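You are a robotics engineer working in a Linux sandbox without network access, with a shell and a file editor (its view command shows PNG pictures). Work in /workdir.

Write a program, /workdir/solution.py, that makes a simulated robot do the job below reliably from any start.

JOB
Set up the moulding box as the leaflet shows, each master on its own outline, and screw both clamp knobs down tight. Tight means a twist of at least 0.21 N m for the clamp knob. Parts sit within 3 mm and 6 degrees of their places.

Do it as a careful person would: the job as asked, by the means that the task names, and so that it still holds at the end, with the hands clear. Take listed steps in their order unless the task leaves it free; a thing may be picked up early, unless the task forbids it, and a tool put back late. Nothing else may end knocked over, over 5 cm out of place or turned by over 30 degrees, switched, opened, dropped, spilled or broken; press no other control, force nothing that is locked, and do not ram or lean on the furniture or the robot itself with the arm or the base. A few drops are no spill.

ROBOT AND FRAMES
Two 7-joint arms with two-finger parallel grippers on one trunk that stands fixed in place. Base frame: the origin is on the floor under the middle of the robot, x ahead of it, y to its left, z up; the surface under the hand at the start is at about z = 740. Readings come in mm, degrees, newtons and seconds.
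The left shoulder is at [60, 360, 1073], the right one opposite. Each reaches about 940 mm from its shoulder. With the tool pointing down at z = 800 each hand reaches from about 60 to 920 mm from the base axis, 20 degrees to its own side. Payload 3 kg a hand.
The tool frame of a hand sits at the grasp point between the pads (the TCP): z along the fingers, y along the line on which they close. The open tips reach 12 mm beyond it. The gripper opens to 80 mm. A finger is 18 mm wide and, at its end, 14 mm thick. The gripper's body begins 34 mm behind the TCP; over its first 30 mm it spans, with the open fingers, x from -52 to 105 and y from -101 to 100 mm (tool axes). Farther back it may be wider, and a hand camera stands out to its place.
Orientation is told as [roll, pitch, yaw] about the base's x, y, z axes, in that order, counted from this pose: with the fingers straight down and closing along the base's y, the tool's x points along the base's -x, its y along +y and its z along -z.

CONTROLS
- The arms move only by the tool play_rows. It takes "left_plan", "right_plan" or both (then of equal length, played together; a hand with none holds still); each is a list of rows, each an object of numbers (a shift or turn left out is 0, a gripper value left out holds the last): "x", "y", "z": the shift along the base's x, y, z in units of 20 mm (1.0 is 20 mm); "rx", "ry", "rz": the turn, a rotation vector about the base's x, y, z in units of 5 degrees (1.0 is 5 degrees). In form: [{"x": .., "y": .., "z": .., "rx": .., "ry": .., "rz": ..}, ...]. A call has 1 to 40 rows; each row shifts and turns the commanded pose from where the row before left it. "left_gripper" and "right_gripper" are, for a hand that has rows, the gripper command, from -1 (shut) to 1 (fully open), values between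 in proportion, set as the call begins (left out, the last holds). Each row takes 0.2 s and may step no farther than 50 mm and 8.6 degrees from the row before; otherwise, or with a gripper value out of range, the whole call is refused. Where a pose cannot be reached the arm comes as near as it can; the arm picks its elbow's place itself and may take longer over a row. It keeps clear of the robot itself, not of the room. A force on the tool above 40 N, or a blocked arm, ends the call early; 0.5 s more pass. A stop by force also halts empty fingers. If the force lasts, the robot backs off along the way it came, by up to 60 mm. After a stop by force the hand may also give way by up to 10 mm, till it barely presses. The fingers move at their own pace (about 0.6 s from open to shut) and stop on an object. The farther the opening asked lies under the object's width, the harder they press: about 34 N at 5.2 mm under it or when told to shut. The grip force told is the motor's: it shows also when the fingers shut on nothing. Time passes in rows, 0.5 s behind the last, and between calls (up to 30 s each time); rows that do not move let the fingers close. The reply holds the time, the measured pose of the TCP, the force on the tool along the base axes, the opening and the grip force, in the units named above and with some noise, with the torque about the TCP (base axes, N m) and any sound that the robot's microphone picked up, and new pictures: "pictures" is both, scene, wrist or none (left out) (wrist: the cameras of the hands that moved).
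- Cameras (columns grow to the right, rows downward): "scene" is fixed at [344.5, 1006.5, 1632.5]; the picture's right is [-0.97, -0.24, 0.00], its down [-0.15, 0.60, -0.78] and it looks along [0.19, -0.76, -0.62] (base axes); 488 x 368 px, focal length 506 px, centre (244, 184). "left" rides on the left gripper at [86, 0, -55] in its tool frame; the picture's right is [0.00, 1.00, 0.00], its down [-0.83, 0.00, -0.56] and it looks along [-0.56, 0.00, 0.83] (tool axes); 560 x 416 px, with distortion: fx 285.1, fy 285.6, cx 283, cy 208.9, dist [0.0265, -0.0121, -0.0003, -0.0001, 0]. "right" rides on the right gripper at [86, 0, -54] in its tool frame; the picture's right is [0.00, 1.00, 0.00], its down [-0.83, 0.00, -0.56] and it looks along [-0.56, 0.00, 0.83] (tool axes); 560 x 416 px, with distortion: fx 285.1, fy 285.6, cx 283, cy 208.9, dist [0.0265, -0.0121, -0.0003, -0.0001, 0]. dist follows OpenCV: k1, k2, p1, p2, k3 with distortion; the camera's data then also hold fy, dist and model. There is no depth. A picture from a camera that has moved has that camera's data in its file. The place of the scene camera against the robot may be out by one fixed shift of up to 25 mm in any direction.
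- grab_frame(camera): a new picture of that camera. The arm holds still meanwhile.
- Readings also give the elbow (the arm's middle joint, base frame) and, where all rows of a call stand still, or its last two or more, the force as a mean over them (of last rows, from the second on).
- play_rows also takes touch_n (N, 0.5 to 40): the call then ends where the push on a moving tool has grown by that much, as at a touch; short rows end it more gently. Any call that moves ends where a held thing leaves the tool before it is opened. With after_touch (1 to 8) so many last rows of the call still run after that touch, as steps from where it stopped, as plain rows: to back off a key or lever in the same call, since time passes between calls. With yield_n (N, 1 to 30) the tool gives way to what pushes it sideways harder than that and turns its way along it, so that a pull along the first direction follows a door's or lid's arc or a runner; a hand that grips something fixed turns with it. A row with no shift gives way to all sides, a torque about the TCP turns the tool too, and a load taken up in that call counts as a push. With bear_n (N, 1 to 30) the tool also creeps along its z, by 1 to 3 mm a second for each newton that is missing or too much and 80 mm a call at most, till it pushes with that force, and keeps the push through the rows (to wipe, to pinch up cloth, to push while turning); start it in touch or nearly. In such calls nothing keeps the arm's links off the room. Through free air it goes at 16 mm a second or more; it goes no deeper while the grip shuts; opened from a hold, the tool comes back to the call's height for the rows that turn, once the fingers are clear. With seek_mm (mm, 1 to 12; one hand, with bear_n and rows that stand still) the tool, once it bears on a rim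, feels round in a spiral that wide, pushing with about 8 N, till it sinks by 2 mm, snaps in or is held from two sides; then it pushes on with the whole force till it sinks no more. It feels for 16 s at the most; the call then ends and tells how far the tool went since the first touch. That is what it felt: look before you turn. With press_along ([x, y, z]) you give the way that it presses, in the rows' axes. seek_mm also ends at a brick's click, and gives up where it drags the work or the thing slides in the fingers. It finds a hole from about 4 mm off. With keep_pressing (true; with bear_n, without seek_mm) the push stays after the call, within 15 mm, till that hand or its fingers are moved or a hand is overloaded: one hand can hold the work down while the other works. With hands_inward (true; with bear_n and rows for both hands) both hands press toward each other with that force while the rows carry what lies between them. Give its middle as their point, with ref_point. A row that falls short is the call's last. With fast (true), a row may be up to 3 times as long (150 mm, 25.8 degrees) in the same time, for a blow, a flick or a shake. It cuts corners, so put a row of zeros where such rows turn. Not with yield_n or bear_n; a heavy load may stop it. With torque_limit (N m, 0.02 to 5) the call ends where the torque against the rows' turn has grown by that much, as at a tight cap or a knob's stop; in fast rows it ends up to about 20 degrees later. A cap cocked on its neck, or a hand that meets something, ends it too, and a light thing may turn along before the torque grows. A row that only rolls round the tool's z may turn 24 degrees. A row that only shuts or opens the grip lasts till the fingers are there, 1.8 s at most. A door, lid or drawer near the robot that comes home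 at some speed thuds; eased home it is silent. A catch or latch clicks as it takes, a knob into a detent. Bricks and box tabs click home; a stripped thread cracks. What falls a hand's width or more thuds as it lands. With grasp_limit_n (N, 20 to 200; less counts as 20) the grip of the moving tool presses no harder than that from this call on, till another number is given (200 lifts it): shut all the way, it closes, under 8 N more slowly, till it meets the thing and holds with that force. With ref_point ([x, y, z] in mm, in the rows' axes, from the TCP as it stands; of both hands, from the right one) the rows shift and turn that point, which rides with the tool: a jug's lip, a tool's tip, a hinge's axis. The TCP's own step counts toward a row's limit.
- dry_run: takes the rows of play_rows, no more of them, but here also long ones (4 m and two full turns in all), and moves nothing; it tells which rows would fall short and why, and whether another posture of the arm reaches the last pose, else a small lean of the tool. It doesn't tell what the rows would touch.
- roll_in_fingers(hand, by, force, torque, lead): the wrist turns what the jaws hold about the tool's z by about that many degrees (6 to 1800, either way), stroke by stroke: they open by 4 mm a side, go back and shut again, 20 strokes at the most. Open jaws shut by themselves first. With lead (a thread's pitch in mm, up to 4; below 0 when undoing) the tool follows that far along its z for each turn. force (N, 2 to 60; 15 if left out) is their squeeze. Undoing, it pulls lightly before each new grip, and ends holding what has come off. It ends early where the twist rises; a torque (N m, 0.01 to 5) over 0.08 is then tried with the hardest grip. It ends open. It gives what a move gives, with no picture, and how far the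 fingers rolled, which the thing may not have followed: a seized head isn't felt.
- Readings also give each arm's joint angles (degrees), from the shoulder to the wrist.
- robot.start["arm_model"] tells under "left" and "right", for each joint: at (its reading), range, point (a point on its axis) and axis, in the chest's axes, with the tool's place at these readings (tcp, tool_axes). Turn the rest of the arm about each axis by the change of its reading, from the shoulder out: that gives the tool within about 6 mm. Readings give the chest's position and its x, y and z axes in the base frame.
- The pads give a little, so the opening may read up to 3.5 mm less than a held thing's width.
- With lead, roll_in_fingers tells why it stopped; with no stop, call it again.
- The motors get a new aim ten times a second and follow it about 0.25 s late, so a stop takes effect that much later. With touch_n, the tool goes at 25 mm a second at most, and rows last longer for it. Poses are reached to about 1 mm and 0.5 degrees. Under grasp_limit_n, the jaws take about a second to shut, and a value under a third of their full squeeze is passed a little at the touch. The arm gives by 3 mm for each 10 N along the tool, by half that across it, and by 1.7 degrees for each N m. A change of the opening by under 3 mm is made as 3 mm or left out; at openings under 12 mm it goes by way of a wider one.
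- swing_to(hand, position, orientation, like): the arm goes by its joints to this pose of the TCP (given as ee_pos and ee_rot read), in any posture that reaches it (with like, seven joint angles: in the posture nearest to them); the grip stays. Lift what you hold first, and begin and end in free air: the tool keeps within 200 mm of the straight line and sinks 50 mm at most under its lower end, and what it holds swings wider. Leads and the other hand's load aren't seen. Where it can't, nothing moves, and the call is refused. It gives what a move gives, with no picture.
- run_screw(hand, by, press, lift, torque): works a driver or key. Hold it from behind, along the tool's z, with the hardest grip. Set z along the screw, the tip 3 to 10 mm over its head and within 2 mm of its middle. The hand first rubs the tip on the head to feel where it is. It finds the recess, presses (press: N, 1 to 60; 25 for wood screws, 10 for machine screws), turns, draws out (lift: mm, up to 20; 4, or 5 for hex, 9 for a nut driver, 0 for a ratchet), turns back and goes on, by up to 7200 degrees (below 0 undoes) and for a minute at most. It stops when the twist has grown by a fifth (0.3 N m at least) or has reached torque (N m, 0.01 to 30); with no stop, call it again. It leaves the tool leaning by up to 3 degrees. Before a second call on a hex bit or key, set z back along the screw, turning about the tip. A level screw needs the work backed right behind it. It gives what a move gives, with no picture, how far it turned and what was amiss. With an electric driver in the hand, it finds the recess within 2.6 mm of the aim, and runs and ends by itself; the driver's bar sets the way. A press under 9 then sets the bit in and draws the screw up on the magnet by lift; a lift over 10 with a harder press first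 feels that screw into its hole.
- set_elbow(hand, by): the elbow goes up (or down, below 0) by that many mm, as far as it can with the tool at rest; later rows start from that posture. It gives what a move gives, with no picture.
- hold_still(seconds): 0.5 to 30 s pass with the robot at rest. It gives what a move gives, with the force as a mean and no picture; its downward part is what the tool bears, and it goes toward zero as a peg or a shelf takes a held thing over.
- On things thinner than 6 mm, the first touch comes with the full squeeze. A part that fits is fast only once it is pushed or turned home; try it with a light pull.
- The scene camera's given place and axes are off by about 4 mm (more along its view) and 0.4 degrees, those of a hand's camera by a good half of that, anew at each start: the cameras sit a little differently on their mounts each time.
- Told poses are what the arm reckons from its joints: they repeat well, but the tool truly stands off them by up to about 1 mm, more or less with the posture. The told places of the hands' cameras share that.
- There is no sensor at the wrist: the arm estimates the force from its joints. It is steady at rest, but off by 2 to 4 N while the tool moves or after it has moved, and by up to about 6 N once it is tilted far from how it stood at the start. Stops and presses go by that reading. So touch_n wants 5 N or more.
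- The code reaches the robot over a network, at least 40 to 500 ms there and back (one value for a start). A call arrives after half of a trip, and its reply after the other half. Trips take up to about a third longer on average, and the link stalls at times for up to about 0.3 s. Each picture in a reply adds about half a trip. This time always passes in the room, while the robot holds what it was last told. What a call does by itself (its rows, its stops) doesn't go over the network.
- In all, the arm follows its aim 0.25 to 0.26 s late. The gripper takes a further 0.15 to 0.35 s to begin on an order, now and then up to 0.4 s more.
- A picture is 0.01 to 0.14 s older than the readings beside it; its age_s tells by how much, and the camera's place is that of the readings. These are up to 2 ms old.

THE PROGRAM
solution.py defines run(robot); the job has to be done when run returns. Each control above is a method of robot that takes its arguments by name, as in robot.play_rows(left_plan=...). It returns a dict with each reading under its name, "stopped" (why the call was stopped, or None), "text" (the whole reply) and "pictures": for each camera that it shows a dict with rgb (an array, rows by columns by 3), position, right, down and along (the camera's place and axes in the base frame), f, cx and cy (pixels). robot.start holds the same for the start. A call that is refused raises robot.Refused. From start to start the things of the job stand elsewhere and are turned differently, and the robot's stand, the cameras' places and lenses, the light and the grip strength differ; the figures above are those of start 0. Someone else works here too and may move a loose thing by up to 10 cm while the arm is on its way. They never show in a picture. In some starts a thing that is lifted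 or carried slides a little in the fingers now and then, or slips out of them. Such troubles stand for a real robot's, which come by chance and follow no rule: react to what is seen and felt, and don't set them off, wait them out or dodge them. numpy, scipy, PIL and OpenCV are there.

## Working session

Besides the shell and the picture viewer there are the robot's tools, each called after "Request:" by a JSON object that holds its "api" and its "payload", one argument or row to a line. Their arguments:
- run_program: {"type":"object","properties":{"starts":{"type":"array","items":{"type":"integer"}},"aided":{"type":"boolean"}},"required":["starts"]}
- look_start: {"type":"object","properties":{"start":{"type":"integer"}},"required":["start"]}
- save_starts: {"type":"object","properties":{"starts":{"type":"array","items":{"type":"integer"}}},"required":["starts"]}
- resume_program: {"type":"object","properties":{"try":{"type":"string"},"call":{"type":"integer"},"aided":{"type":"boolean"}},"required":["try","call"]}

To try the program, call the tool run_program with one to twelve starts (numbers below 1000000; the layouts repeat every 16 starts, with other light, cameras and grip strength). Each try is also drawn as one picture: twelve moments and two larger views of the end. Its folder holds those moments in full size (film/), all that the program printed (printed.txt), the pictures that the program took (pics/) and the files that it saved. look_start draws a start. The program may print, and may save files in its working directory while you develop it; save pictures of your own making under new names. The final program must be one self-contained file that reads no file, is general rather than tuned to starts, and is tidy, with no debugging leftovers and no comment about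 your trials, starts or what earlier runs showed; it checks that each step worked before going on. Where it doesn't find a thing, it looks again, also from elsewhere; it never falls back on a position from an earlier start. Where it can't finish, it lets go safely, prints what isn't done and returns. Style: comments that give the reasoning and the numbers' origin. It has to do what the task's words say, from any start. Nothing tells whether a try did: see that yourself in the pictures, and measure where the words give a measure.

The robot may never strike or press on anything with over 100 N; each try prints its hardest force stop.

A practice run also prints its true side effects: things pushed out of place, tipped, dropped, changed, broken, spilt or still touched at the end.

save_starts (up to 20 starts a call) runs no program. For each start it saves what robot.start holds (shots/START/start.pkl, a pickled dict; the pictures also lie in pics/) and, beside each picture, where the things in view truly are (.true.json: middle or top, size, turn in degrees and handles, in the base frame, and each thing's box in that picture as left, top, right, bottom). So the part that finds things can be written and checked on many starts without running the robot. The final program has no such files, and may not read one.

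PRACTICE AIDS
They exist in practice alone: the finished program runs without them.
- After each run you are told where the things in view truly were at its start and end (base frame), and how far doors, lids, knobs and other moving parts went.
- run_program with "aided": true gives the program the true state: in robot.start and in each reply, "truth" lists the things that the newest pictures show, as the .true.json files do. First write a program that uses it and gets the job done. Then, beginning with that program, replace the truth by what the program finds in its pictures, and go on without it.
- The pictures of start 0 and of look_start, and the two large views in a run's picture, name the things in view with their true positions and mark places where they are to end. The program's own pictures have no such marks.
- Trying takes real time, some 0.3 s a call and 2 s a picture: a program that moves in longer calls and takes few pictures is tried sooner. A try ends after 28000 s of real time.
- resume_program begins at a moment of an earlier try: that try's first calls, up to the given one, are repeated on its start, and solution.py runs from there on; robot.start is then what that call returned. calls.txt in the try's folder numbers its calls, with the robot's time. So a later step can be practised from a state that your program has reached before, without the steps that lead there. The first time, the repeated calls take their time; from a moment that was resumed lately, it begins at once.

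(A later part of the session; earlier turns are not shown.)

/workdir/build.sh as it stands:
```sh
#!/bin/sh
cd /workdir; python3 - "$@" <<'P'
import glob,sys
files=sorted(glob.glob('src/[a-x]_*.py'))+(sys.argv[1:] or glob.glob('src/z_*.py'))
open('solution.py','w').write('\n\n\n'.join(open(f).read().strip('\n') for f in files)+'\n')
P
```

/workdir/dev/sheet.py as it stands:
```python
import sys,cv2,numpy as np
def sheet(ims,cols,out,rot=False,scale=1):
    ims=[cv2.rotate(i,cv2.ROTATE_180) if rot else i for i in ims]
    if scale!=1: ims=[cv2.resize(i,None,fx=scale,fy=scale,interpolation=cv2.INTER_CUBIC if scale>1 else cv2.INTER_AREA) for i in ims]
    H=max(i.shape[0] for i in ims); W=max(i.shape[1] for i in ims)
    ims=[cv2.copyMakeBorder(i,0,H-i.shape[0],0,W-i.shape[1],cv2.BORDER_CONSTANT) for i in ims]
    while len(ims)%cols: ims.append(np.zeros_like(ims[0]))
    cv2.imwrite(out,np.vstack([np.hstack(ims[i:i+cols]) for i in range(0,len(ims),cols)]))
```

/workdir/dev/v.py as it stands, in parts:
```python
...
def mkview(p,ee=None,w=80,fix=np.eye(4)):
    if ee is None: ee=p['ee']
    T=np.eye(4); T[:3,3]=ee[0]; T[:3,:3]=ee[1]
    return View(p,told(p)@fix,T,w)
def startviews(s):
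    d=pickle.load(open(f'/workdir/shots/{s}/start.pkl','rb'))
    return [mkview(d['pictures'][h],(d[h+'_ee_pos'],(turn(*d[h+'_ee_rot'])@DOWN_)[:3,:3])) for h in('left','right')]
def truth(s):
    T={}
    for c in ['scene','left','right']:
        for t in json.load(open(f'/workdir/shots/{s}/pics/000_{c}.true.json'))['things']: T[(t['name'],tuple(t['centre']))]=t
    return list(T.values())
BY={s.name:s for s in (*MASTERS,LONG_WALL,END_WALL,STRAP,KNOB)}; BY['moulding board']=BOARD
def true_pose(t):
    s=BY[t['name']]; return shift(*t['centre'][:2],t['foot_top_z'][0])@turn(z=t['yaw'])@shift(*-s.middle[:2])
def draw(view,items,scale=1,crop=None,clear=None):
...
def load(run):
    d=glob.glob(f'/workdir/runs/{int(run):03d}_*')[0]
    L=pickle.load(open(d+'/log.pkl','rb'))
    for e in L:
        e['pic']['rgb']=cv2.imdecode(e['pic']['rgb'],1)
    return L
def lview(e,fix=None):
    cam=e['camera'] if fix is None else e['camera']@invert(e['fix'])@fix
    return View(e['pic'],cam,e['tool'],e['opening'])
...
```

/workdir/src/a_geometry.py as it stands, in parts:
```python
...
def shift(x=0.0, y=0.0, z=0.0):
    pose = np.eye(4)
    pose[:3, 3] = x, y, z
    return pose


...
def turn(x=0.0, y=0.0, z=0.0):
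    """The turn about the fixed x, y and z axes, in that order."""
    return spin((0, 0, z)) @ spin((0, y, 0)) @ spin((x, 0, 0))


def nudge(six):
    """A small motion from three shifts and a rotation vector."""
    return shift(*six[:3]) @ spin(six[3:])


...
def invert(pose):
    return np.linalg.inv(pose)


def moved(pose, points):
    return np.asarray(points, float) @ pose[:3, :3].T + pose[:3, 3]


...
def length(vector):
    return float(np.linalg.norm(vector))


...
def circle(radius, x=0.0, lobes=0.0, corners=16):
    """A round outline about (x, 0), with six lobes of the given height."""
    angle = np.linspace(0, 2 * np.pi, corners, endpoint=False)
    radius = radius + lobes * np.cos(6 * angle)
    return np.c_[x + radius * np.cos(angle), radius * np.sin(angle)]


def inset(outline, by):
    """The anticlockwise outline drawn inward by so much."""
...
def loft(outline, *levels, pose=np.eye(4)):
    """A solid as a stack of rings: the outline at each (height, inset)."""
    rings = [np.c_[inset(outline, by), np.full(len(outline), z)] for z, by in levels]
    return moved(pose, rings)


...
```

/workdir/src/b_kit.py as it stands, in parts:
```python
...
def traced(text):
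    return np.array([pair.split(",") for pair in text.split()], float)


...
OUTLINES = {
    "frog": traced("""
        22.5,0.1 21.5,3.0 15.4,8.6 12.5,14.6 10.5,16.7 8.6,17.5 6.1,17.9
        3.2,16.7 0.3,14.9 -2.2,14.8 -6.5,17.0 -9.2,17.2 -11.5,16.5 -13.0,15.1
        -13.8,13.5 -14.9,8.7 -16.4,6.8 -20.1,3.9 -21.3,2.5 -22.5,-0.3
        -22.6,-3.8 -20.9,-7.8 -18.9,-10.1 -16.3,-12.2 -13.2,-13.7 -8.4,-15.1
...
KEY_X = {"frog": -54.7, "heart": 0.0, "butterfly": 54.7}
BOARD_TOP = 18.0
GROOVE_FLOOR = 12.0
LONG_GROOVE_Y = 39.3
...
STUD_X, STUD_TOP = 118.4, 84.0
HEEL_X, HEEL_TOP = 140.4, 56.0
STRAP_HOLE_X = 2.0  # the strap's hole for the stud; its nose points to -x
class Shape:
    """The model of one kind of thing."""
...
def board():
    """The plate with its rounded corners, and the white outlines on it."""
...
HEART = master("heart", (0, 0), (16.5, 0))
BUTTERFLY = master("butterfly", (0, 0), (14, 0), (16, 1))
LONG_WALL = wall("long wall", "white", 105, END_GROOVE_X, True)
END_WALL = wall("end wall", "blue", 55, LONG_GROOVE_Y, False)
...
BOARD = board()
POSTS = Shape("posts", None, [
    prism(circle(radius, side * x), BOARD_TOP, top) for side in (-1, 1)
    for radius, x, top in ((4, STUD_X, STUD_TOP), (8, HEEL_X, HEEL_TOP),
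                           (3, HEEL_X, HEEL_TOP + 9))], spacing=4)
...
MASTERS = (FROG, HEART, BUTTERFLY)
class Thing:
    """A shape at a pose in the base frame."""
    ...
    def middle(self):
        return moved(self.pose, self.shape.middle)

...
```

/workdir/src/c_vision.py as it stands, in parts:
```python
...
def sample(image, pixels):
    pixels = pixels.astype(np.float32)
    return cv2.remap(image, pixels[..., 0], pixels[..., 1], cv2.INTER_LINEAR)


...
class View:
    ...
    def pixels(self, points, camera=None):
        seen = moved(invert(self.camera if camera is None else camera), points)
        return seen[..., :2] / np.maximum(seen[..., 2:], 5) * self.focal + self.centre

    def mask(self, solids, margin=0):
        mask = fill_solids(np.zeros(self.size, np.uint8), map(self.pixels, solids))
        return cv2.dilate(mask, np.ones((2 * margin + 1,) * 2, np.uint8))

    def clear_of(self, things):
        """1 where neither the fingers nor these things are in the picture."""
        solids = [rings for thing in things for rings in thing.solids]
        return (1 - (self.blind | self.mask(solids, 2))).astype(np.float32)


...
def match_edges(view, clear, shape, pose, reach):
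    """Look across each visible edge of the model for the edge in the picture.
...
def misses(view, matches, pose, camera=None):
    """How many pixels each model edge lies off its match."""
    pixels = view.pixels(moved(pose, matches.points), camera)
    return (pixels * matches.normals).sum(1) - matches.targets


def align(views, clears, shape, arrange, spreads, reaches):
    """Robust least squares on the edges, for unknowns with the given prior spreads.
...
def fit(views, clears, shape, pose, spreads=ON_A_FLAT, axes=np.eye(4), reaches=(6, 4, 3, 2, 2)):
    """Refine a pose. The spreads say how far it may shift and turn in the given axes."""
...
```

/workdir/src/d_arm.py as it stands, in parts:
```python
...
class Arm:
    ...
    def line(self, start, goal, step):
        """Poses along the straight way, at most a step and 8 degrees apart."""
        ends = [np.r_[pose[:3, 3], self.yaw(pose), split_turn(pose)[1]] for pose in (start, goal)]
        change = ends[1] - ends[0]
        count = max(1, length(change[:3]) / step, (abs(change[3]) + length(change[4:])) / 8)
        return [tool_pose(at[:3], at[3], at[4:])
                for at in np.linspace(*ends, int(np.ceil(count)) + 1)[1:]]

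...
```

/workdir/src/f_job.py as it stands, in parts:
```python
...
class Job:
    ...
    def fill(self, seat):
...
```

```bash
cd /workdir/dev
cat > t13.py <<'E'
from v import *
L=load(10); ims=[]
def crop(i,P,r,sc=4): 
    v=lview(L[i]); return draw(v,[],sc,(P,r))
e=L[49]; W=e['tool']@e['load'][1]
ims.append(crop(49,moved(W,(95 if moved(invert(e['tool'])@W,(95,0,44))[0]>0 else -95,0,44)),100,2.5))
B=L[-1]['board']
for i,P,r in ((53,(95,39,50),70),(67,(88,39,50),70),(92,(-118,0,60),70),(93,None,50),(103,(118,0,75),50)):
    if P is None: P=[p for a,p in L[i]['loose'] if a=='clamp knob']; P=min(P,key=lambda p:length(p[:3,3]-L[i]['tool'][:3,3]))[:3,3]+(0,0,8)
    else: P=moved(B,P)
    ims.append(crop(i,P,r,250/r))
sheet(ims,3,'/tmp/a.png')
E
python3 t13.py
```

```text
(no output)
```

View /tmp/a.png

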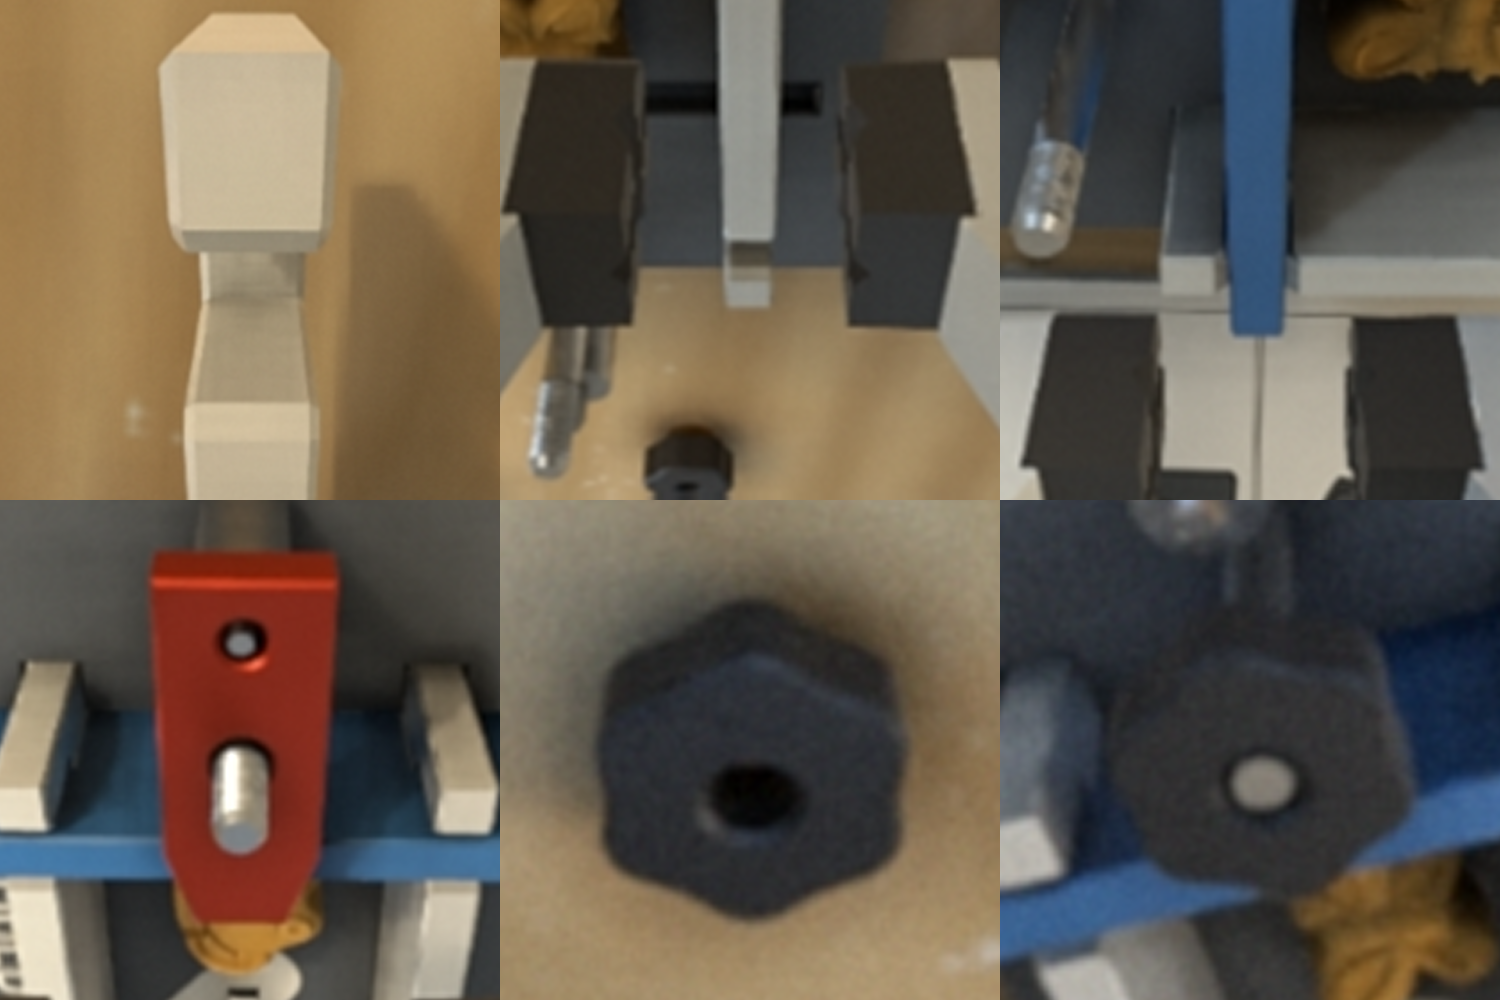

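```bash
cd /workdir/dev; cat > t14.py <<'E'
from v import *
L=load(10)
print([t for t in L[-1]['truth'] if 'knob' in t['name'] or 'board' in t['name']])
for i,e in enumerate(L):
    if i%3 and i not in (44,45): continue
    im=e['pic']['rgb'].astype(np.float32)
    log=np.log(cv2.GaussianBlur(im,(0,0),0.6)+4); r,y,l=log[...,0]-log[...,1],log[...,1]-log[...,2],log.mean(2)
    wood=(r>0.08)&(r<0.4)&(y>0.22)&(y<0.62)
    v=lview(e)
    m=v.mask(Thing(BOARD,e['board']).solids) if e['board'] is not None else 0*v.blind
    m=(m>0)&(v.blind==0)
    print(i,e['hand'],'wood %.2f %.2f %.2f %.2f'%(wood.mean(),*[np.median(a[wood]) for a in (r,y,l)]),' board %.2f %.2f %.2f %.2f'%(m.mean(),*[np.median(a[m]) if m.any() else 0 for a in (r,y,l)]), 'mean',im.mean((0,1)).round())
E
python3 t14.py
```

```text
[{'name': 'moulding board', 'centre': [687.0, 109.0, 782.0], 'size': [320.0, 140.0, 84.0], 'yaw': -87.0, 'tilt': 0, 'foot_top_z': [740.0, 824.0]}, {'name': 'clamp knob', 'centre': [726.0, -192.0, 748.0], 'size': [32.0, 32.0, 17.0], 'yaw': 56.0, 'tilt': 0, 'foot_top_z': [740.0, 757.0]}, {'name': 'clamp knob', 'centre': [694.0, -8.0, 816.0], 'size': [32.0, 32.0, 17.0], 'yaw': -146.0, 'tilt': 0, 'foot_top_z': [808.0, 825.0]}]
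0 left wood 0.50 0.22 0.43 4.80  board 0.00 0.00 0.00 0.00 mean [149. 130. 100.]
3 left wood 0.53 0.21 0.43 5.06  board 0.00 0.00 0.00 0.00 mean [167. 144. 109.]
6 left wood 0.35 0.19 0.37 4.92  board 0.24 0.00 0.05 4.53 mean [136. 123. 101.]
9 right wood 0.30 0.17 0.31 5.03  board 0.25 -0.03 -0.03 4.52 mean [130. 119. 105.]
12 left wood 0.52 0.23 0.46 4.83  board 0.10 0.00 0.05 4.57 mean [152. 132. 100.]
15 right wood 0.15 0.14 0.27 4.94  board 0.04 -0.02 -0.02 4.56 mean [147. 145. 142.]
18 left wood 0.46 0.12 0.29 4.99  board 0.00 0.00 0.00 0.00 mean [162. 156. 137.]
21 left wood 0.16 0.20 0.36 4.91  board 0.68 0.04 0.10 4.44 mean [103.  94.  78.]
24 left wood 0.74 0.16 0.32 4.98  board 0.00 0.00 0.00 0.00 mean [161. 138. 101.]
27 left wood 0.53 0.21 0.44 4.92  board 0.05 0.00 0.04 4.51 mean [145. 124.  94.]
30 left wood 0.65 0.19 0.37 4.92  board 0.06 -0.01 0.01 4.76 mean [149. 125.  93.]
33 right wood 0.23 0.15 0.28 4.91  board 0.06 -0.03 -0.05 4.52 mean [143. 139. 134.]
36 left wood 0.53 0.23 0.46 4.74  board 0.10 0.00 0.05 4.49 mean [140. 121.  92.]
39 right wood 0.16 0.14 0.27 4.88  board 0.04 -0.01 -0.02 4.45 mean [137. 136. 134.]
42 right wood 0.42 0.14 0.26 5.01  board 0.08 -0.01 -0.01 4.23 mean [158. 138. 112.]
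44 right wood 0.07 0.19 0.33 4.48  board 0.65 -0.05 -0.08 4.47 mean [109. 108. 107.]
45 right wood 0.04 0.20 0.35 4.48  board 0.70 -0.06 -0.08 4.41 mean [97. 98. 99.]
48 left wood 0.78 0.22 0.43 4.78  board 0.00 0.00 0.00 0.00 mean [147. 122.  85.]
51 left wood 0.18 0.21 0.36 4.56  board 0.49 0.03 0.08 4.32 mean [105.  96.  80.]
54 left wood 0.83 0.23 0.44 4.79  board 0.01 0.03 0.08 4.24 mean [146. 120.  83.]
57 left wood 0.38 0.20 0.38 4.87  board 0.32 0.04 0.11 4.52 mean [127. 112.  88.]
60 left wood 0.38 0.20 0.38 4.95  board 0.32 0.03 0.09 4.41 mean [134. 119.  95.]
63 left wood 0.53 0.22 0.43 4.87  board 0.03 0.03 0.08 4.06 mean [125. 110.  86.]
66 left wood 0.37 0.16 0.31 4.78  board 0.41 -0.00 0.04 4.48 mean [120. 112.  96.]
69 left wood 0.84 0.21 0.41 4.75  board 0.04 0.09 0.18 3.57 mean [135. 111.  78.]
72 left wood 0.44 0.22 0.45 4.78  board 0.33 0.02 0.07 4.32 mean [118. 104.  81.]
75 left wood 0.58 0.22 0.45 4.84  board 0.10 0.02 0.08 4.25 mean [147. 126.  93.]
78 right wood 0.16 0.14 0.27 4.94  board 0.04 0.01 0.02 4.60 mean [157. 153. 148.]
81 left wood 0.57 0.18 0.37 4.82  board 0.03 0.07 0.13 4.22 mean [145. 127.  99.]
84 left wood 0.40 0.17 0.32 4.88  board 0.33 0.04 0.11 4.50 mean [138. 125. 103.]
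87 left wood 0.76 0.22 0.43 4.81  board 0.01 0.09 0.16 4.17 mean [153. 124.  86.]
90 left wood 0.54 0.22 0.44 4.85  board 0.19 0.02 0.08 4.27 mean [141. 118.  88.]
93 right wood 0.37 0.15 0.28 4.88  board 0.00 0.03 0.07 3.74 mean [152. 142. 125.]
96 right wood 0.30 0.14 0.26 5.11  board 0.18 -0.04 -0.06 4.35 mean [146. 136. 121.]
99 right wood 0.23 0.16 0.28 5.01  board 0.36 0.01 0.03 4.46 mean [127. 119. 106.]
102 right wood 0.30 0.14 0.26 5.01  board 0.26 -0.04 -0.07 4.23 mean [129. 120. 106.]
```

```bash
cd /workdir/dev; cat > t15.py <<'E'
from v import *
rows=[]
for s in [*range(16),*range(17,37)]:
    V=startviews(s); T=truth(s); b=[t for t in T if t['name']=='moulding board'][0]
    for h,v in zip('LR',V):
        log=np.log(cv2.GaussianBlur(v.image,(0,0),0.6)+4); r,y,l=log[...,0]-log[...,1],log[...,1]-log[...,2],log.mean(2)
        wood=(r>0.08)&(r<0.4)&(y>0.22)&(y<0.62)
        m=(v.mask(Thing(BOARD,true_pose(b)).solids)>0)&(v.blind==0)
        out='%d%s wood %.2f %.2f %.2f'%(s,h,wood.mean(),*[np.median(a[wood]) for a in (r,y)])
        if m.sum()>500: out+=' board %.2f %.2f'%tuple(np.median(a[m]) for a in (r,y))
        ms=[]
        for t in T:
            if 'master' in t['name'] and t['name'] in BY:
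                mm=(cv2.erode(v.mask(Thing(BY[t['name']],true_pose(t)).solids),np.ones((7,7)))>0)&(v.blind==0)
                if mm.sum()>40: ms.append('%.2f(%.1f)'%(np.median(y[mm]),v.colours['ochre'][mm].mean()))
        rows.append(out+' '+' '.join(ms))
for a,b in zip(rows[::2],rows[1::2]): print(a.ljust(70),b)
E
python3 t15.py
```

```text
0L wood 0.41 0.18 0.36 board -0.07 -0.06 0.80(1.0)                     0R wood 0.17 0.14 0.29 board -0.07 -0.06 0.60(1.0) 0.73(1.0) 0.59(1.0)
1L wood 0.66 0.25 0.43 board 0.01 0.02 0.99(1.0)                       1R wood 0.27 0.15 0.32 board -0.02 0.00 0.65(1.0) 0.74(1.0)
2L wood 0.47 0.19 0.39 board -0.05 -0.01 0.88(1.0) 0.85(1.0)           2R wood 0.36 0.14 0.32 board -0.02 0.01 0.72(1.0) 0.72(1.0) 0.72(1.0)
3L wood 0.63 0.25 0.46 board 0.04 0.09 0.92(1.0)                       3R wood 0.41 0.23 0.44 board 0.04 0.11 0.87(1.0) 0.84(1.0)
4L wood 0.57 0.16 0.33 board -0.03 -0.02 0.73(1.0)                     4R wood 0.41 0.17 0.31 board -0.02 -0.02 0.68(1.0) 0.70(1.0) 0.71(1.0)
5L wood 0.56 0.23 0.43 board 0.02 0.05 0.84(1.0)                       5R wood 0.29 0.20 0.39 board 0.03 0.07 0.76(1.0) 0.78(1.0) 0.79(1.0)
6L wood 0.50 0.22 0.43 board 0.01 0.06 0.84(1.0)                       6R wood 0.18 0.14 0.28 board -0.03 -0.04 0.54(0.9) 0.63(1.0)
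7L wood 0.59 0.23 0.43 board 0.02 0.04                                 7R wood 0.43 0.20 0.38 board 0.02 0.06 0.78(1.0) 0.78(1.0)
8L wood 0.66 0.26 0.49 board 0.04 0.11 0.91(1.0)                       8R wood 0.45 0.15 0.35 board -0.03 0.03 0.79(1.0) 0.75(1.0) 0.76(1.0)
9L wood 0.38 0.20 0.38 board -0.01 -0.01 0.74(1.0)                     9R wood 0.41 0.18 0.33 board -0.01 -0.00 0.74(1.0) 0.72(1.0) 0.70(1.0)
10L wood 0.66 0.25 0.46 board 0.01 0.05                                10R wood 0.32 0.19 0.40 board 0.00 0.06 0.79(1.0) 0.78(1.0) 0.77(1.0)
11L wood 0.53 0.22 0.42 board 0.04 0.12 0.83(1.0) 0.88(1.0)            11R wood 0.39 0.24 0.42 board 0.07 0.13 0.85(1.0) 0.83(1.0)
12L wood 0.62 0.21 0.40 board -0.04 -0.02 0.86(1.0) 0.86(1.0)          12R wood 0.24 0.15 0.31 board -0.02 -0.02 
13L wood 0.61 0.23 0.46 board 0.04 0.11 0.81(0.9) 0.91(1.0) 0.94(1.0)  13R wood 0.43 0.21 0.39 board 0.05 0.09 0.76(1.0) 0.85(1.0)
14L wood 0.61 0.25 0.44 board 0.02 0.04 0.81(1.0)                      14R wood 0.37 0.19 0.33 board 0.03 0.06 0.75(1.0) 0.81(1.0)
15L wood 0.49 0.23 0.46 board 0.04 0.11 0.87(1.0) 0.86(1.0)            15R wood 0.53 0.22 0.45 board 0.05 0.15 0.87(1.0) 0.89(1.0) 0.86(1.0)
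17L wood 0.49 0.21 0.42 board -0.01 0.04                               17R wood 0.44 0.17 0.37 board 0.01 0.06 0.77(1.0) 0.76(1.0) 0.80(1.0)
18L wood 0.57 0.25 0.46 board 0.06 0.09 0.88(1.0) 0.84(1.0)            18R wood 0.47 0.26 0.44 board 0.09 0.12 0.86(1.0) 0.87(1.0) 0.89(1.0)
19L wood 0.63 0.27 0.50 board 0.05 0.11 0.95(1.0)                      19R wood 0.58 0.20 0.39 board 0.07 0.15 0.88(1.0) 0.80(1.0)
20L wood 0.48 0.18 0.37 board -0.04 0.01 0.94(1.0) 0.98(1.0)           20R wood 0.27 0.13 0.32 board -0.05 -0.01 0.62(1.0) 0.67(1.0) 0.70(1.0)
21L wood 0.44 0.18 0.35 board -0.09 -0.07 0.72(1.0)                    21R wood 0.26 0.14 0.30 board -0.04 -0.04 0.64(1.0) 0.65(1.0) 0.68(1.0)
22L wood 0.53 0.22 0.38 board -0.04 -0.04                              22R wood 0.26 0.14 0.31 board -0.01 0.00 0.65(1.0) 0.68(1.0) 0.69(1.0)
23L wood 0.66 0.22 0.48 board 0.01 0.09                                23R wood 0.46 0.19 0.40 board 0.02 0.10 0.82(1.0) 0.82(1.0) 0.81(1.0)
24L wood 0.63 0.25 0.45 board 0.05 0.06 0.85(1.0)                      24R wood 0.44 0.20 0.39 board 0.02 0.07 0.82(1.0) 0.82(1.0) 0.80(1.0)
25L wood 0.47 0.19 0.45 board -0.02 0.05 0.79(1.0)                     25R wood 0.45 0.18 0.38 board 0.01 0.08 0.82(1.0) 0.84(1.0) 0.82(1.0)
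26L wood 0.25 0.15 0.40 board -0.07 0.02 0.66(0.9)                     26R wood 0.23 0.13 0.35 board -0.03 0.04 0.69(1.0) 0.67(1.0) 0.77(1.0)
27L wood 0.41 0.22 0.43 board 0.04 0.11 0.76(1.0) 0.86(1.0) 0.76(0.9)  27R wood 0.32 0.19 0.39 board 0.04 0.12 0.72(1.0) 0.87(1.0) 0.72(1.0)
28L wood 0.73 0.26 0.47 board 0.03 0.08 0.92(1.0)                      28R wood 0.35 0.14 0.35 board -0.02 0.05 
29L wood 0.58 0.21 0.41 board -0.04 0.01 0.79(1.0) 0.87(1.0)           29R wood 0.36 0.14 0.33 board -0.01 0.05 0.77(1.0) 0.78(1.0)
30L wood 0.59 0.19 0.44 board -0.03 0.05                               30R wood 0.51 0.17 0.39 board -0.01 0.08 0.81(1.0) 0.82(1.0)
31L wood 0.47 0.21 0.42 board -0.04 -0.01 0.89(1.0)                    31R wood 0.37 0.12 0.33 board -0.05 0.00 0.72(1.0) 0.72(1.0) 0.72(1.0)
32L wood 0.59 0.21 0.45 board -0.01 0.06 0.90(1.0)                     32R wood 0.37 0.22 0.42 board 0.06 0.12 0.83(1.0) 0.87(1.0) 0.85(1.0)
33L wood 0.44 0.14 0.38 board -0.10 -0.02 0.71(0.9)                    33R wood 0.38 0.13 0.31 board -0.04 -0.01 0.69(1.0) 0.69(1.0) 0.71(1.0)
34L wood 0.64 0.21 0.42 board 0.00 0.06 0.80(1.0) 0.89(1.0) 0.90(1.0)  34R wood 0.38 0.16 0.38 board 0.00 0.07 0.76(1.0) 0.84(1.0)
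35L wood 0.66 0.25 0.43 board -0.00 0.01 0.91(1.0)                     35R wood 0.30 0.17 0.31 board 0.01 0.01 0.72(1.0)
36L wood 0.55 0.18 0.41 board -0.04 0.04                               36R wood 0.40 0.18 0.38 board 0.01 0.07 0.75(1.0) 0.82(1.0) 0.82(1.0)
```

```bash
cd /workdir; sed -i 's/^BOARD_TOP = 18.0/BOARD_TOP = 19.0/; s/^GROOVE_FLOOR = 12.0/GROOVE_FLOOR = 14.0/; s/HEEL_X, HEEL_TOP = 140.4, 56.0/HEEL_X, HEEL_TOP = 140.4, 58.0/' src/b_kit.py; ./build.sh dev/tail.py; cd dev; cat t6.py; cat > t16.py <<'E'
from v import *
from scipy.optimize import least_squares
np.set_printoptions(suppress=True,precision=3,linewidth=200)
def board_fit(V,B,occ):
    p=np.zeros(15)
    def pts(p,P):
        Q=P.copy(); paint=(np.abs(P[:,0])<100)&(np.abs(P[:,1])<40)
        k=np.round(P[:,0]/54.7)*54.7
        Q[paint,0]=(k*(1+p[9]/100)+(P[:,0]-k)*(1+p[10]/100))[paint]; Q[paint,1]*=1+p[10]/100; Q[paint,2]+=p[11]
        Q[~paint,0]*=1+p[12]/160; Q[~paint,1]*=1+p[13]/70; Q[~paint,2]*=1+p[14]/19
        return Q
    for reach in (6,3,2,2):
        pose=lambda p: shift(*p[:2])@B@turn(z=p[2])
        M=[match_edges(v,v.clear_of([Thing(POSTS,B)]+o),BOARD,v.camera@invert(v.camera@nudge(p[3:9]))@pose(p),reach) for v,o in zip(V,occ)]
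        def res(p):
            return np.concatenate([misses(v,m._replace(points=pts(p,m.points)),pose(p),v.camera@nudge(p[3:9]))*np.sqrt(m.strengths*m.sizes) for v,m in zip(V,M)]+[p[3:9]/[2,2,3,.3,.3,.3]])
        r=least_squares(res,p,loss='cauchy',f_scale=.5); p=r.x
    print(p[:3],p[3:9],'pitch%% %.2f size%% %.2f paintz %.2f  dx %.2f dy %.2f dz %.2f'%tuple(p[9:]),np.sqrt(np.mean(r.fun**2)))
    return p
for run,ids in ((10,(6,7,8,3,12,13)),(10,(9,10,11,14,15)),(8,(6,7,8,12,13)),(8,(9,10,11,14,15))):
    L=load(run); board_fit([lview(L[i],np.eye(4)) for i in ids],L[12]['board'],[[]]*9)
S=pickle.load(open('/workdir/runs/005_start13/shots.pkl','rb')); print(type(S),len(S))
E
python3 t16.py
```

```text
from v import *
S=pickle.load(open('/workdir/runs/005_start13/shots.pkl','rb'))
np.set_printoptions(precision=2,suppress=True,linewidth=150)
B0=shift(593,49,740)@turn(z=-91)
V=[mkview(s) for s in S[:22]]; C=[v.clear_of([Thing(POSTS,B0)]) for v in V]
def arr(u,v): return shift(u[0],u[1])@B0@turn(z=u[2]),v.camera@nudge(u[3:])
for idx in(range(22),range(8),range(8,22),[0,2,6],[0,2,6,12,16],[1,5,10]):
    t=time.time(); u=align([V[i] for i in idx],[C[i] for i in idx],BOARD,arr,[20,20,20,2,2,2,.3,.3,.3],(8,5,3,2,2)); print(u,time.time()-t)
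    if len(idx)==22: U=u
fix=nudge(U[3:]); B=arr(U,V[0])[0]; pickle.dump((fix,B),open('/workdir/dev/fix13.pkl','wb'))
V=[mkview(s,fix=fix) for s in S[:59]]
for i in range(0,22,2):
    f=fit([V[i]],[C[i]],BOARD,B,(2,2,1,.01,.01,1)); print(i,show(invert(B)@f.pose),round(f.score,2),round(f.seen,2))
L=[]
for nm,sh,x,y,a in(('butterfly',BUTTERFLY,482,23,-74),('heart',HEART,416,1,131),('end',END_WALL,447,340,-91),('long',LONG_WALL,720,278,-81)):
    I=[i for i in range(59) if S[i]['name']==nm]; P=shift(x,y,740)@turn(z=a)@shift(*-sh.middle[:2])
    f=fit([V[i] for i in I],[V[i].clear_of([]) for i in I],sh,P); print(nm,show(f.pose@shift(*sh.middle[:2])),f.score)
    for i in I:
        g=fit([V[i]],[V[i].clear_of([])],sh,P); print('   ',show(invert(f.pose)@g.pose),round(g.score,2),round(g.seen,2))
    L+=[draw(V[i],[(sh,f.pose)],4 if sh in MASTERS else 1.5,(moved(f.pose,sh.middle),56 if sh in MASTERS else 150)) for i in (I[0],I[1],I[2],I[-1])]
sheet(L,4,'/workdir/dev/a.png')
[-1.372  1.491  0.275] [ 0.882 -0.189  4.174  0.062  0.007 -0.213] pitch% -1.42 size% -0.66 paintz -1.22  dx -0.31 dy -0.23 dz -1.47 0.34914946064787883
[0.009 0.017 0.197] [-2.172 -1.58   3.668 -0.057  0.11   0.009] pitch% -1.16 size% 0.12 paintz -0.93  dx -0.48 dy -0.44 dz -0.50 0.5087809535457497
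[-1.465  1.303  0.272] [ 0.622 -0.398  3.801  0.003  0.03  -0.206] pitch% -1.38 size% -0.63 paintz -0.84  dx -0.61 dy -0.32 dz -0.83 0.39372884289727555
[ 0.011 -0.052  0.135] [-2.157 -1.511  3.352 -0.018  0.08   0.02 ] pitch% -1.07 size% 0.30 paintz -1.25  dx 0.12 dy -0.19 dz -1.05 0.5127175966409334
<class 'list'> 77
```

```bash
cd /workdir; sed -i 's/^KEY_X = .*/KEY_X = {"frog": -54.0, "heart": 0.0, "butterfly": 54.0}/' src/b_kit.py; ./build.sh dev/tail.py; cd dev; cat > t16.py <<'E'
from v import *
from scipy.optimize import least_squares
np.set_printoptions(suppress=True,precision=3,linewidth=200)
def board_fit(V,B,free):
    p=np.zeros(19)
    F=[(v.focal.copy(),v.centre.copy()) for v in V]
    def pts(p,P):
        Q=P.copy(); paint=(np.abs(P[:,0])<100)&(np.abs(P[:,1])<40)
        k=np.round(P[:,0]/54)*54
        Q[paint,0]=(k*(1+p[9]/100)+(P[:,0]-k)*(1+p[10]/100))[paint]; Q[paint,1]*=1+p[10]/100; Q[paint,2]+=p[11]
        Q[~paint,0]*=1+p[12]/160; Q[~paint,1]*=1+p[13]/70; Q[~paint,2]*=1+p[14]/19
        return Q
    sp=np.array([99,99,99,2,2,3,.3,.3,.3]+[9]*6+[free]*3+[9])
    for reach in (6,3,2,2):
        pose=lambda p: shift(*p[:2])@B@turn(z=p[2])
        M=[match_edges(v,v.clear_of([Thing(POSTS,B)]),BOARD,v.camera@invert(v.camera@nudge(p[3:9]))@pose(p),reach) for v in V]
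        def res(p):
            for v,(f,c) in zip(V,F): v.focal=f*(1+p[15]/100); v.centre=c+p[16:18]
            return np.concatenate([(misses(v,m._replace(points=pts(p,m.points)),pose(p),v.camera@nudge(p[3:9]))+p[18]*(np.abs(m.points[:,:2])<(100,40)).all(1))*np.sqrt(m.strengths*m.sizes) for v,m in zip(V,M)]+[p/sp])
        r=least_squares(res,p,loss='cauchy',f_scale=.5); p=r.x; res(p)
    print(p[:3],p[3:9],'pitch%% %.2f size%% %.2f paintz %.2f  dx %.2f dy %.2f dz %.2f f%% %.2f c %.2f %.2f bloom %.2f'%tuple(p[9:]),round(r.cost))
    return p
S=pickle.load(open('/workdir/runs/005_start13/shots.pkl','rb'))
for free in (1e-3,3):
    board_fit([mkview(s) for s in S[:22]],shift(593,49,740)@turn(z=-91),free)
    for run,ids in ((10,(6,7,8,3,12,13)),(10,(9,10,11,14,15))):
        L=load(run); board_fit([lview(L[i],np.eye(4)) for i in ids],L[12]['board'],free)
print({k:v for k,v in L[0]['pic'].items() if k!='rgb'})
E
python3 t16.py
```

```text
[-0.652  0.445  0.325] [-0.535  0.344  3.866 -0.192 -0.019  0.033] pitch% 0.02 size% -1.46 paintz -0.22  dx -0.07 dy -0.13 dz -0.23 f% -0.20 c -0.00 -0.95 bloom 0.15 1240
[-1.363  1.493  0.271] [ 0.909 -0.155  4.183  0.063  0.002 -0.21 ] pitch% -0.15 size% -1.56 paintz -1.19  dx -0.33 dy -0.24 dz -1.42 f% -0.00 c -0.00 -0.00 bloom 0.18 175
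[0.011 0.018 0.204] [-2.204 -1.514  3.681 -0.058  0.116  0.002] pitch% 0.08 size% -1.20 paintz -0.83  dx -0.52 dy -0.47 dz -0.39 f% -0.00 c -0.00 0.00 bloom 0.25 206
[-0.644  0.375  0.324] [-0.795  0.353  3.848 -0.191 -0.112  0.042] pitch% 0.03 size% -1.46 paintz -0.22  dx -0.05 dy -0.13 dz -0.22 f% -0.18 c -0.85 -0.96 bloom 0.15 1203
[-1.359  1.528  0.313] [ 0.524  0.023  6.678  0.381  0.077 -0.226] pitch% -0.35 size% -1.75 paintz -1.01  dx -0.51 dy -0.30 dz -1.33 f% -0.88 c -0.08 -1.43 bloom 0.18 169
[-0.001  0.005  0.198] [-2.511 -1.34   4.823 -0.016  0.005  0.033] pitch% -0.04 size% -1.37 paintz -0.91  dx -0.57 dy -0.49 dz -0.56 f% -0.38 c -0.93 0.08 bloom 0.26 193
{'position': array([ 522.3,  227.2, 1144.5]), 'right': array([ 0.,  1., -0.]), 'down': array([ 0.827, -0.   ,  0.562]), 'along': array([ 0.562, -0.   , -0.827]), 'f': 285.1, 'cx': 283.0, 'cy': 208.9, 'fy': 285.6, 'dist': array([ 0.026, -0.012, -0.   , -0.   ,  0.   ]), 'model': 'radial', 'age_s': 0.05}
```

```bash
cd /workdir; python3 - <<'E'
import re,numpy as np,textwrap
p='src/b_kit.py'; s=open(p).read()
def rep(m):
    P=np.array([q.split(',') for q in m.group(1).split()],float)*0.986
    t=' '.join('%.1f,%.1f'%tuple(q) for q in P)
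    return 'traced("""\n'+textwrap.fill(t,90,initial_indent=' '*8,subsequent_indent=' '*8)+'""")'
s=re.sub(r'traced\("""(.*?)"""\)',rep,s,flags=re.S); open(p,'w').write(s)
E
./build.sh dev/tail.py; cd dev; cat > t17.py <<'E'
from v import *
from scipy.optimize import least_squares
np.set_printoptions(suppress=True,precision=2,linewidth=200)
print({t['name']:t['size'] for t in truth(6) if t['name'] in BY})
for s in MASTERS: print(s.name,np.ptp(s.corners,axis=0),s.middle)
S=pickle.load(open('/workdir/runs/005_start13/shots.pkl','rb'))
import collections; print(collections.Counter(s['name'] for s in S))
B0=shift(593,49,740)@turn(z=-91)
def calib(V,B0):
    C=[v.clear_of([Thing(POSTS,B0)]) for v in V]
    arr=lambda u,v:(shift(u[0],u[1])@B0@turn(z=u[2]),v.camera@nudge(u[3:]))
    u=align(V,C,BOARD,arr,[20,20,20,2,2,4,.3,.3,.3],(8,5,3,2,2)); print(u); return nudge(u[3:]),arr(u,V[0])[0]
fix,B=calib([mkview(s) for s in S[:22]],B0); pickle.dump((fix,B),open('fix13.pkl','wb'))
V=[mkview(s,fix=fix) for s in S[:59]]
def refine(V,build,p0,P,steps):
    p=np.array(p0,float); C=[v.clear_of([]) for v in V]
    def cost(p):
        sh=build(*p); f=fit(V,C,sh,P,reaches=(3,2,2)); tot=w=0
        for v,c in zip(V,C):
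            m=match_edges(v,c,sh,f.pose,2); e=misses(v,m,f.pose); k=m.sizes*m.strengths
            tot+=(k*np.log1p((e/.5)**2)).sum(); w+=k.sum()
        return tot/w
    best=cost(p); print('  start',p,round(best,3))
    for sc in (1,.5):
      for it in range(3):
        ch=False
        for i in range(len(p)):
            for d in (1,-1):
                q=p.copy(); q[i]+=d*steps[i]*sc; c=cost(q)
                if c<best-.002: best,p,ch=c,q,True; break
        if not ch: break
    print('  end',p,round(best,3))
if __name__=='__main__':
  for nm,sh,x,y,a in(('butterfly',BUTTERFLY,482,23,-74),('heart',HEART,416,1,131),('end',END_WALL,447,340,-91),('long',LONG_WALL,720,278,-81)):
    I=[i for i in range(59) if S[i]['name']==nm]; P=shift(x,y,740)@turn(z=a)@shift(*-sh.middle[:2]); W=[V[i] for i in I]
    P=fit(W,[v.clear_of([]) for v in W],sh,P).pose; print(nm,len(I))
    if sh in MASTERS:
        refine(W,lambda i,h,c,d:Shape('x','ochre',[loft(inset(OUTLINES[nm],i),(0,0),(h-abs(d),0),(h,abs(c)))]),(.3,17,.8,1),P,(.2,.5,.4,.8))
    else:
        def build(half,H,t,c,nx,nw,nd):
            pr=[(-half,0),(half,0),(half,H)]
            for x in (nx,-nx): pr+=[(x+nw+1.5,H),(x+nw,H-2),(x+nw,nd),(x-nw,nd),(x-nw,H-2),(x-nw-1.5,H)]
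            pr=np.array(pr+[(-half,H)]); c=abs(c)+.01
            st=turn(x=90) if nm=='long' else shift(z=H)@turn(x=-90)
            return Shape('x',sh.colour,[loft(pr,(-t,c),(c-t,0),(t-c,0),(t,c),pose=st)])
        refine(W[:8],build,(105 if nm=='long' else 55,44,5,.6,88.6 if nm=='long' else 39.3,6,21.5),P,(.3,.3,.15,.3,.4,.3,.6))
E
time python3 t17.py
```

```text
{'moulding board': [320.0, 140.0, 84.0], 'frog master': [44.0, 33.0, 18.0], 'heart master': [44.0, 36.0, 19.0], 'butterfly master': [44.0, 31.0, 19.0], 'long wall': [210.0, 10.0, 44.0], 'end wall': [110.0, 10.0, 44.0], 'clamp strap': [68.0, 26.0, 10.0], 'clamp knob': [32.0, 32.0, 17.0]}
frog master [43.69 32.09 17.5 ] [0.05 1.04 8.75]
heart master [43.79 35.06 16.5 ] [-0.4  -2.74  8.25]
butterfly master [43.47 29.98 16.  ] [ 0.45 -1.4   8.  ]
Counter({'studL': 10, 'board': 9, 'strap': 9, 'butterfly': 9, 'heart': 9, 'knob': 9, 'frog': 9, 'end': 5, 'long': 5, 'boardnear': 3})
[-0.6   0.41  0.36 -0.56  0.43  3.02 -0.38 -0.01  0.01]
butterfly 9
  start [ 0.3 17.   0.8  1. ] 1.444
  end [ 0.2  15.75  1.4   1.8 ] 0.618
heart 9
  start [ 0.3 17.   0.8  1. ] 0.851
  end [ 0.2 17.5  0.8  1. ] 0.555
end 5
  start [55.  44.   5.   0.6 39.3  6.  21.5] 0.501
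  end [55.   43.55  5.    0.45 39.1   5.7  21.5 ] 0.412
long 5
  start [105.   44.    5.    0.6  88.6   6.   21.5] 0.563
  end [105.    43.4    4.92   0.3   88.2    5.7   20.9 ] 0.326
real	0m24.080s
user	0m22.660s
sys	0m0.841s
```

```bash
cd /workdir/dev; cat > t18.py <<'E'
from v import *
S=pickle.load(open('/workdir/runs/005_start13/shots.pkl','rb')); fix,B=pickle.load(open('fix13.pkl','rb'))
V=[mkview(s,fix=fix) for s in S[:22]]
def rect(V,B,x0,x1,y0,y1,z,res=10,n=6):
    x,y=np.meshgrid(np.arange(x0,x1,1/res),np.arange(y0,y1,1/res)); P=moved(B,np.dstack([x,y,np.full(x.shape,z)])); c=P.mean((0,1))
    out=[]
    for v in V:
        at=v.pixels(P); ok=sample(v.clear_of([]),at)
        if ok.mean()>.97: out.append((length(v.camera[:3,3]-c),sample(v.image,at)))
    out.sort(key=lambda o:o[0]); im=np.mean([o[1] for o in out[:n]],0)
    im=np.ascontiguousarray(np.clip((im-im.min())*255/np.ptp(im),0,255).astype(np.uint8)[:,:,::-1])
    for gx in range(int(np.ceil(x0/2))*2,int(x1),2): cv2.line(im,(int((gx-x0)*res),0),(int((gx-x0)*res),14 if gx%10==0 else 6),(0,255,0)); 
    for gy in range(int(np.ceil(y0/2))*2,int(y1),2): cv2.line(im,(0,int((gy-y0)*res)),(14 if gy%10==0 else 6,int((gy-y0)*res)),(0,255,0))
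    def circ(cx,cy,r): cv2.circle(im,(int((cx-x0)*res),int((cy-y0)*res)),int(r*res),(0,0,255))
    for s in (-1,1):
        if z>80: circ(s*118,0,3)
        elif z>50: circ(s*140,0,8)
        else:
            for t in (-1,1):
                for d in (-6,6):
                    cv2.line(im,(int((s*88+d-x0)*res),0),(int((s*88+d-x0)*res),9999),(0,0,255)); cv2.line(im,(0,int((t*39+d-y0)*res)),(9999,int((t*39+d-y0)*res)),(0,0,255))
    return im
ims=[rect(V,B,70,110,20,60,19),rect(V,B,-110,-70,20,60,19),rect(V,B,-110,-70,-60,-20,19),rect(V,B,70,110,-60,-20,19),
 rect(V,B,108,128,-10,10,84,20),rect(V,B,-128,-108,-10,10,84,20),rect(V,B,130,150,-10,10,58,20),rect(V,B,-150,-130,-10,10,58,20)]
sheet(ims,4,'/tmp/a.png')
E
python3 t18.py
```

```text
(no output)
```

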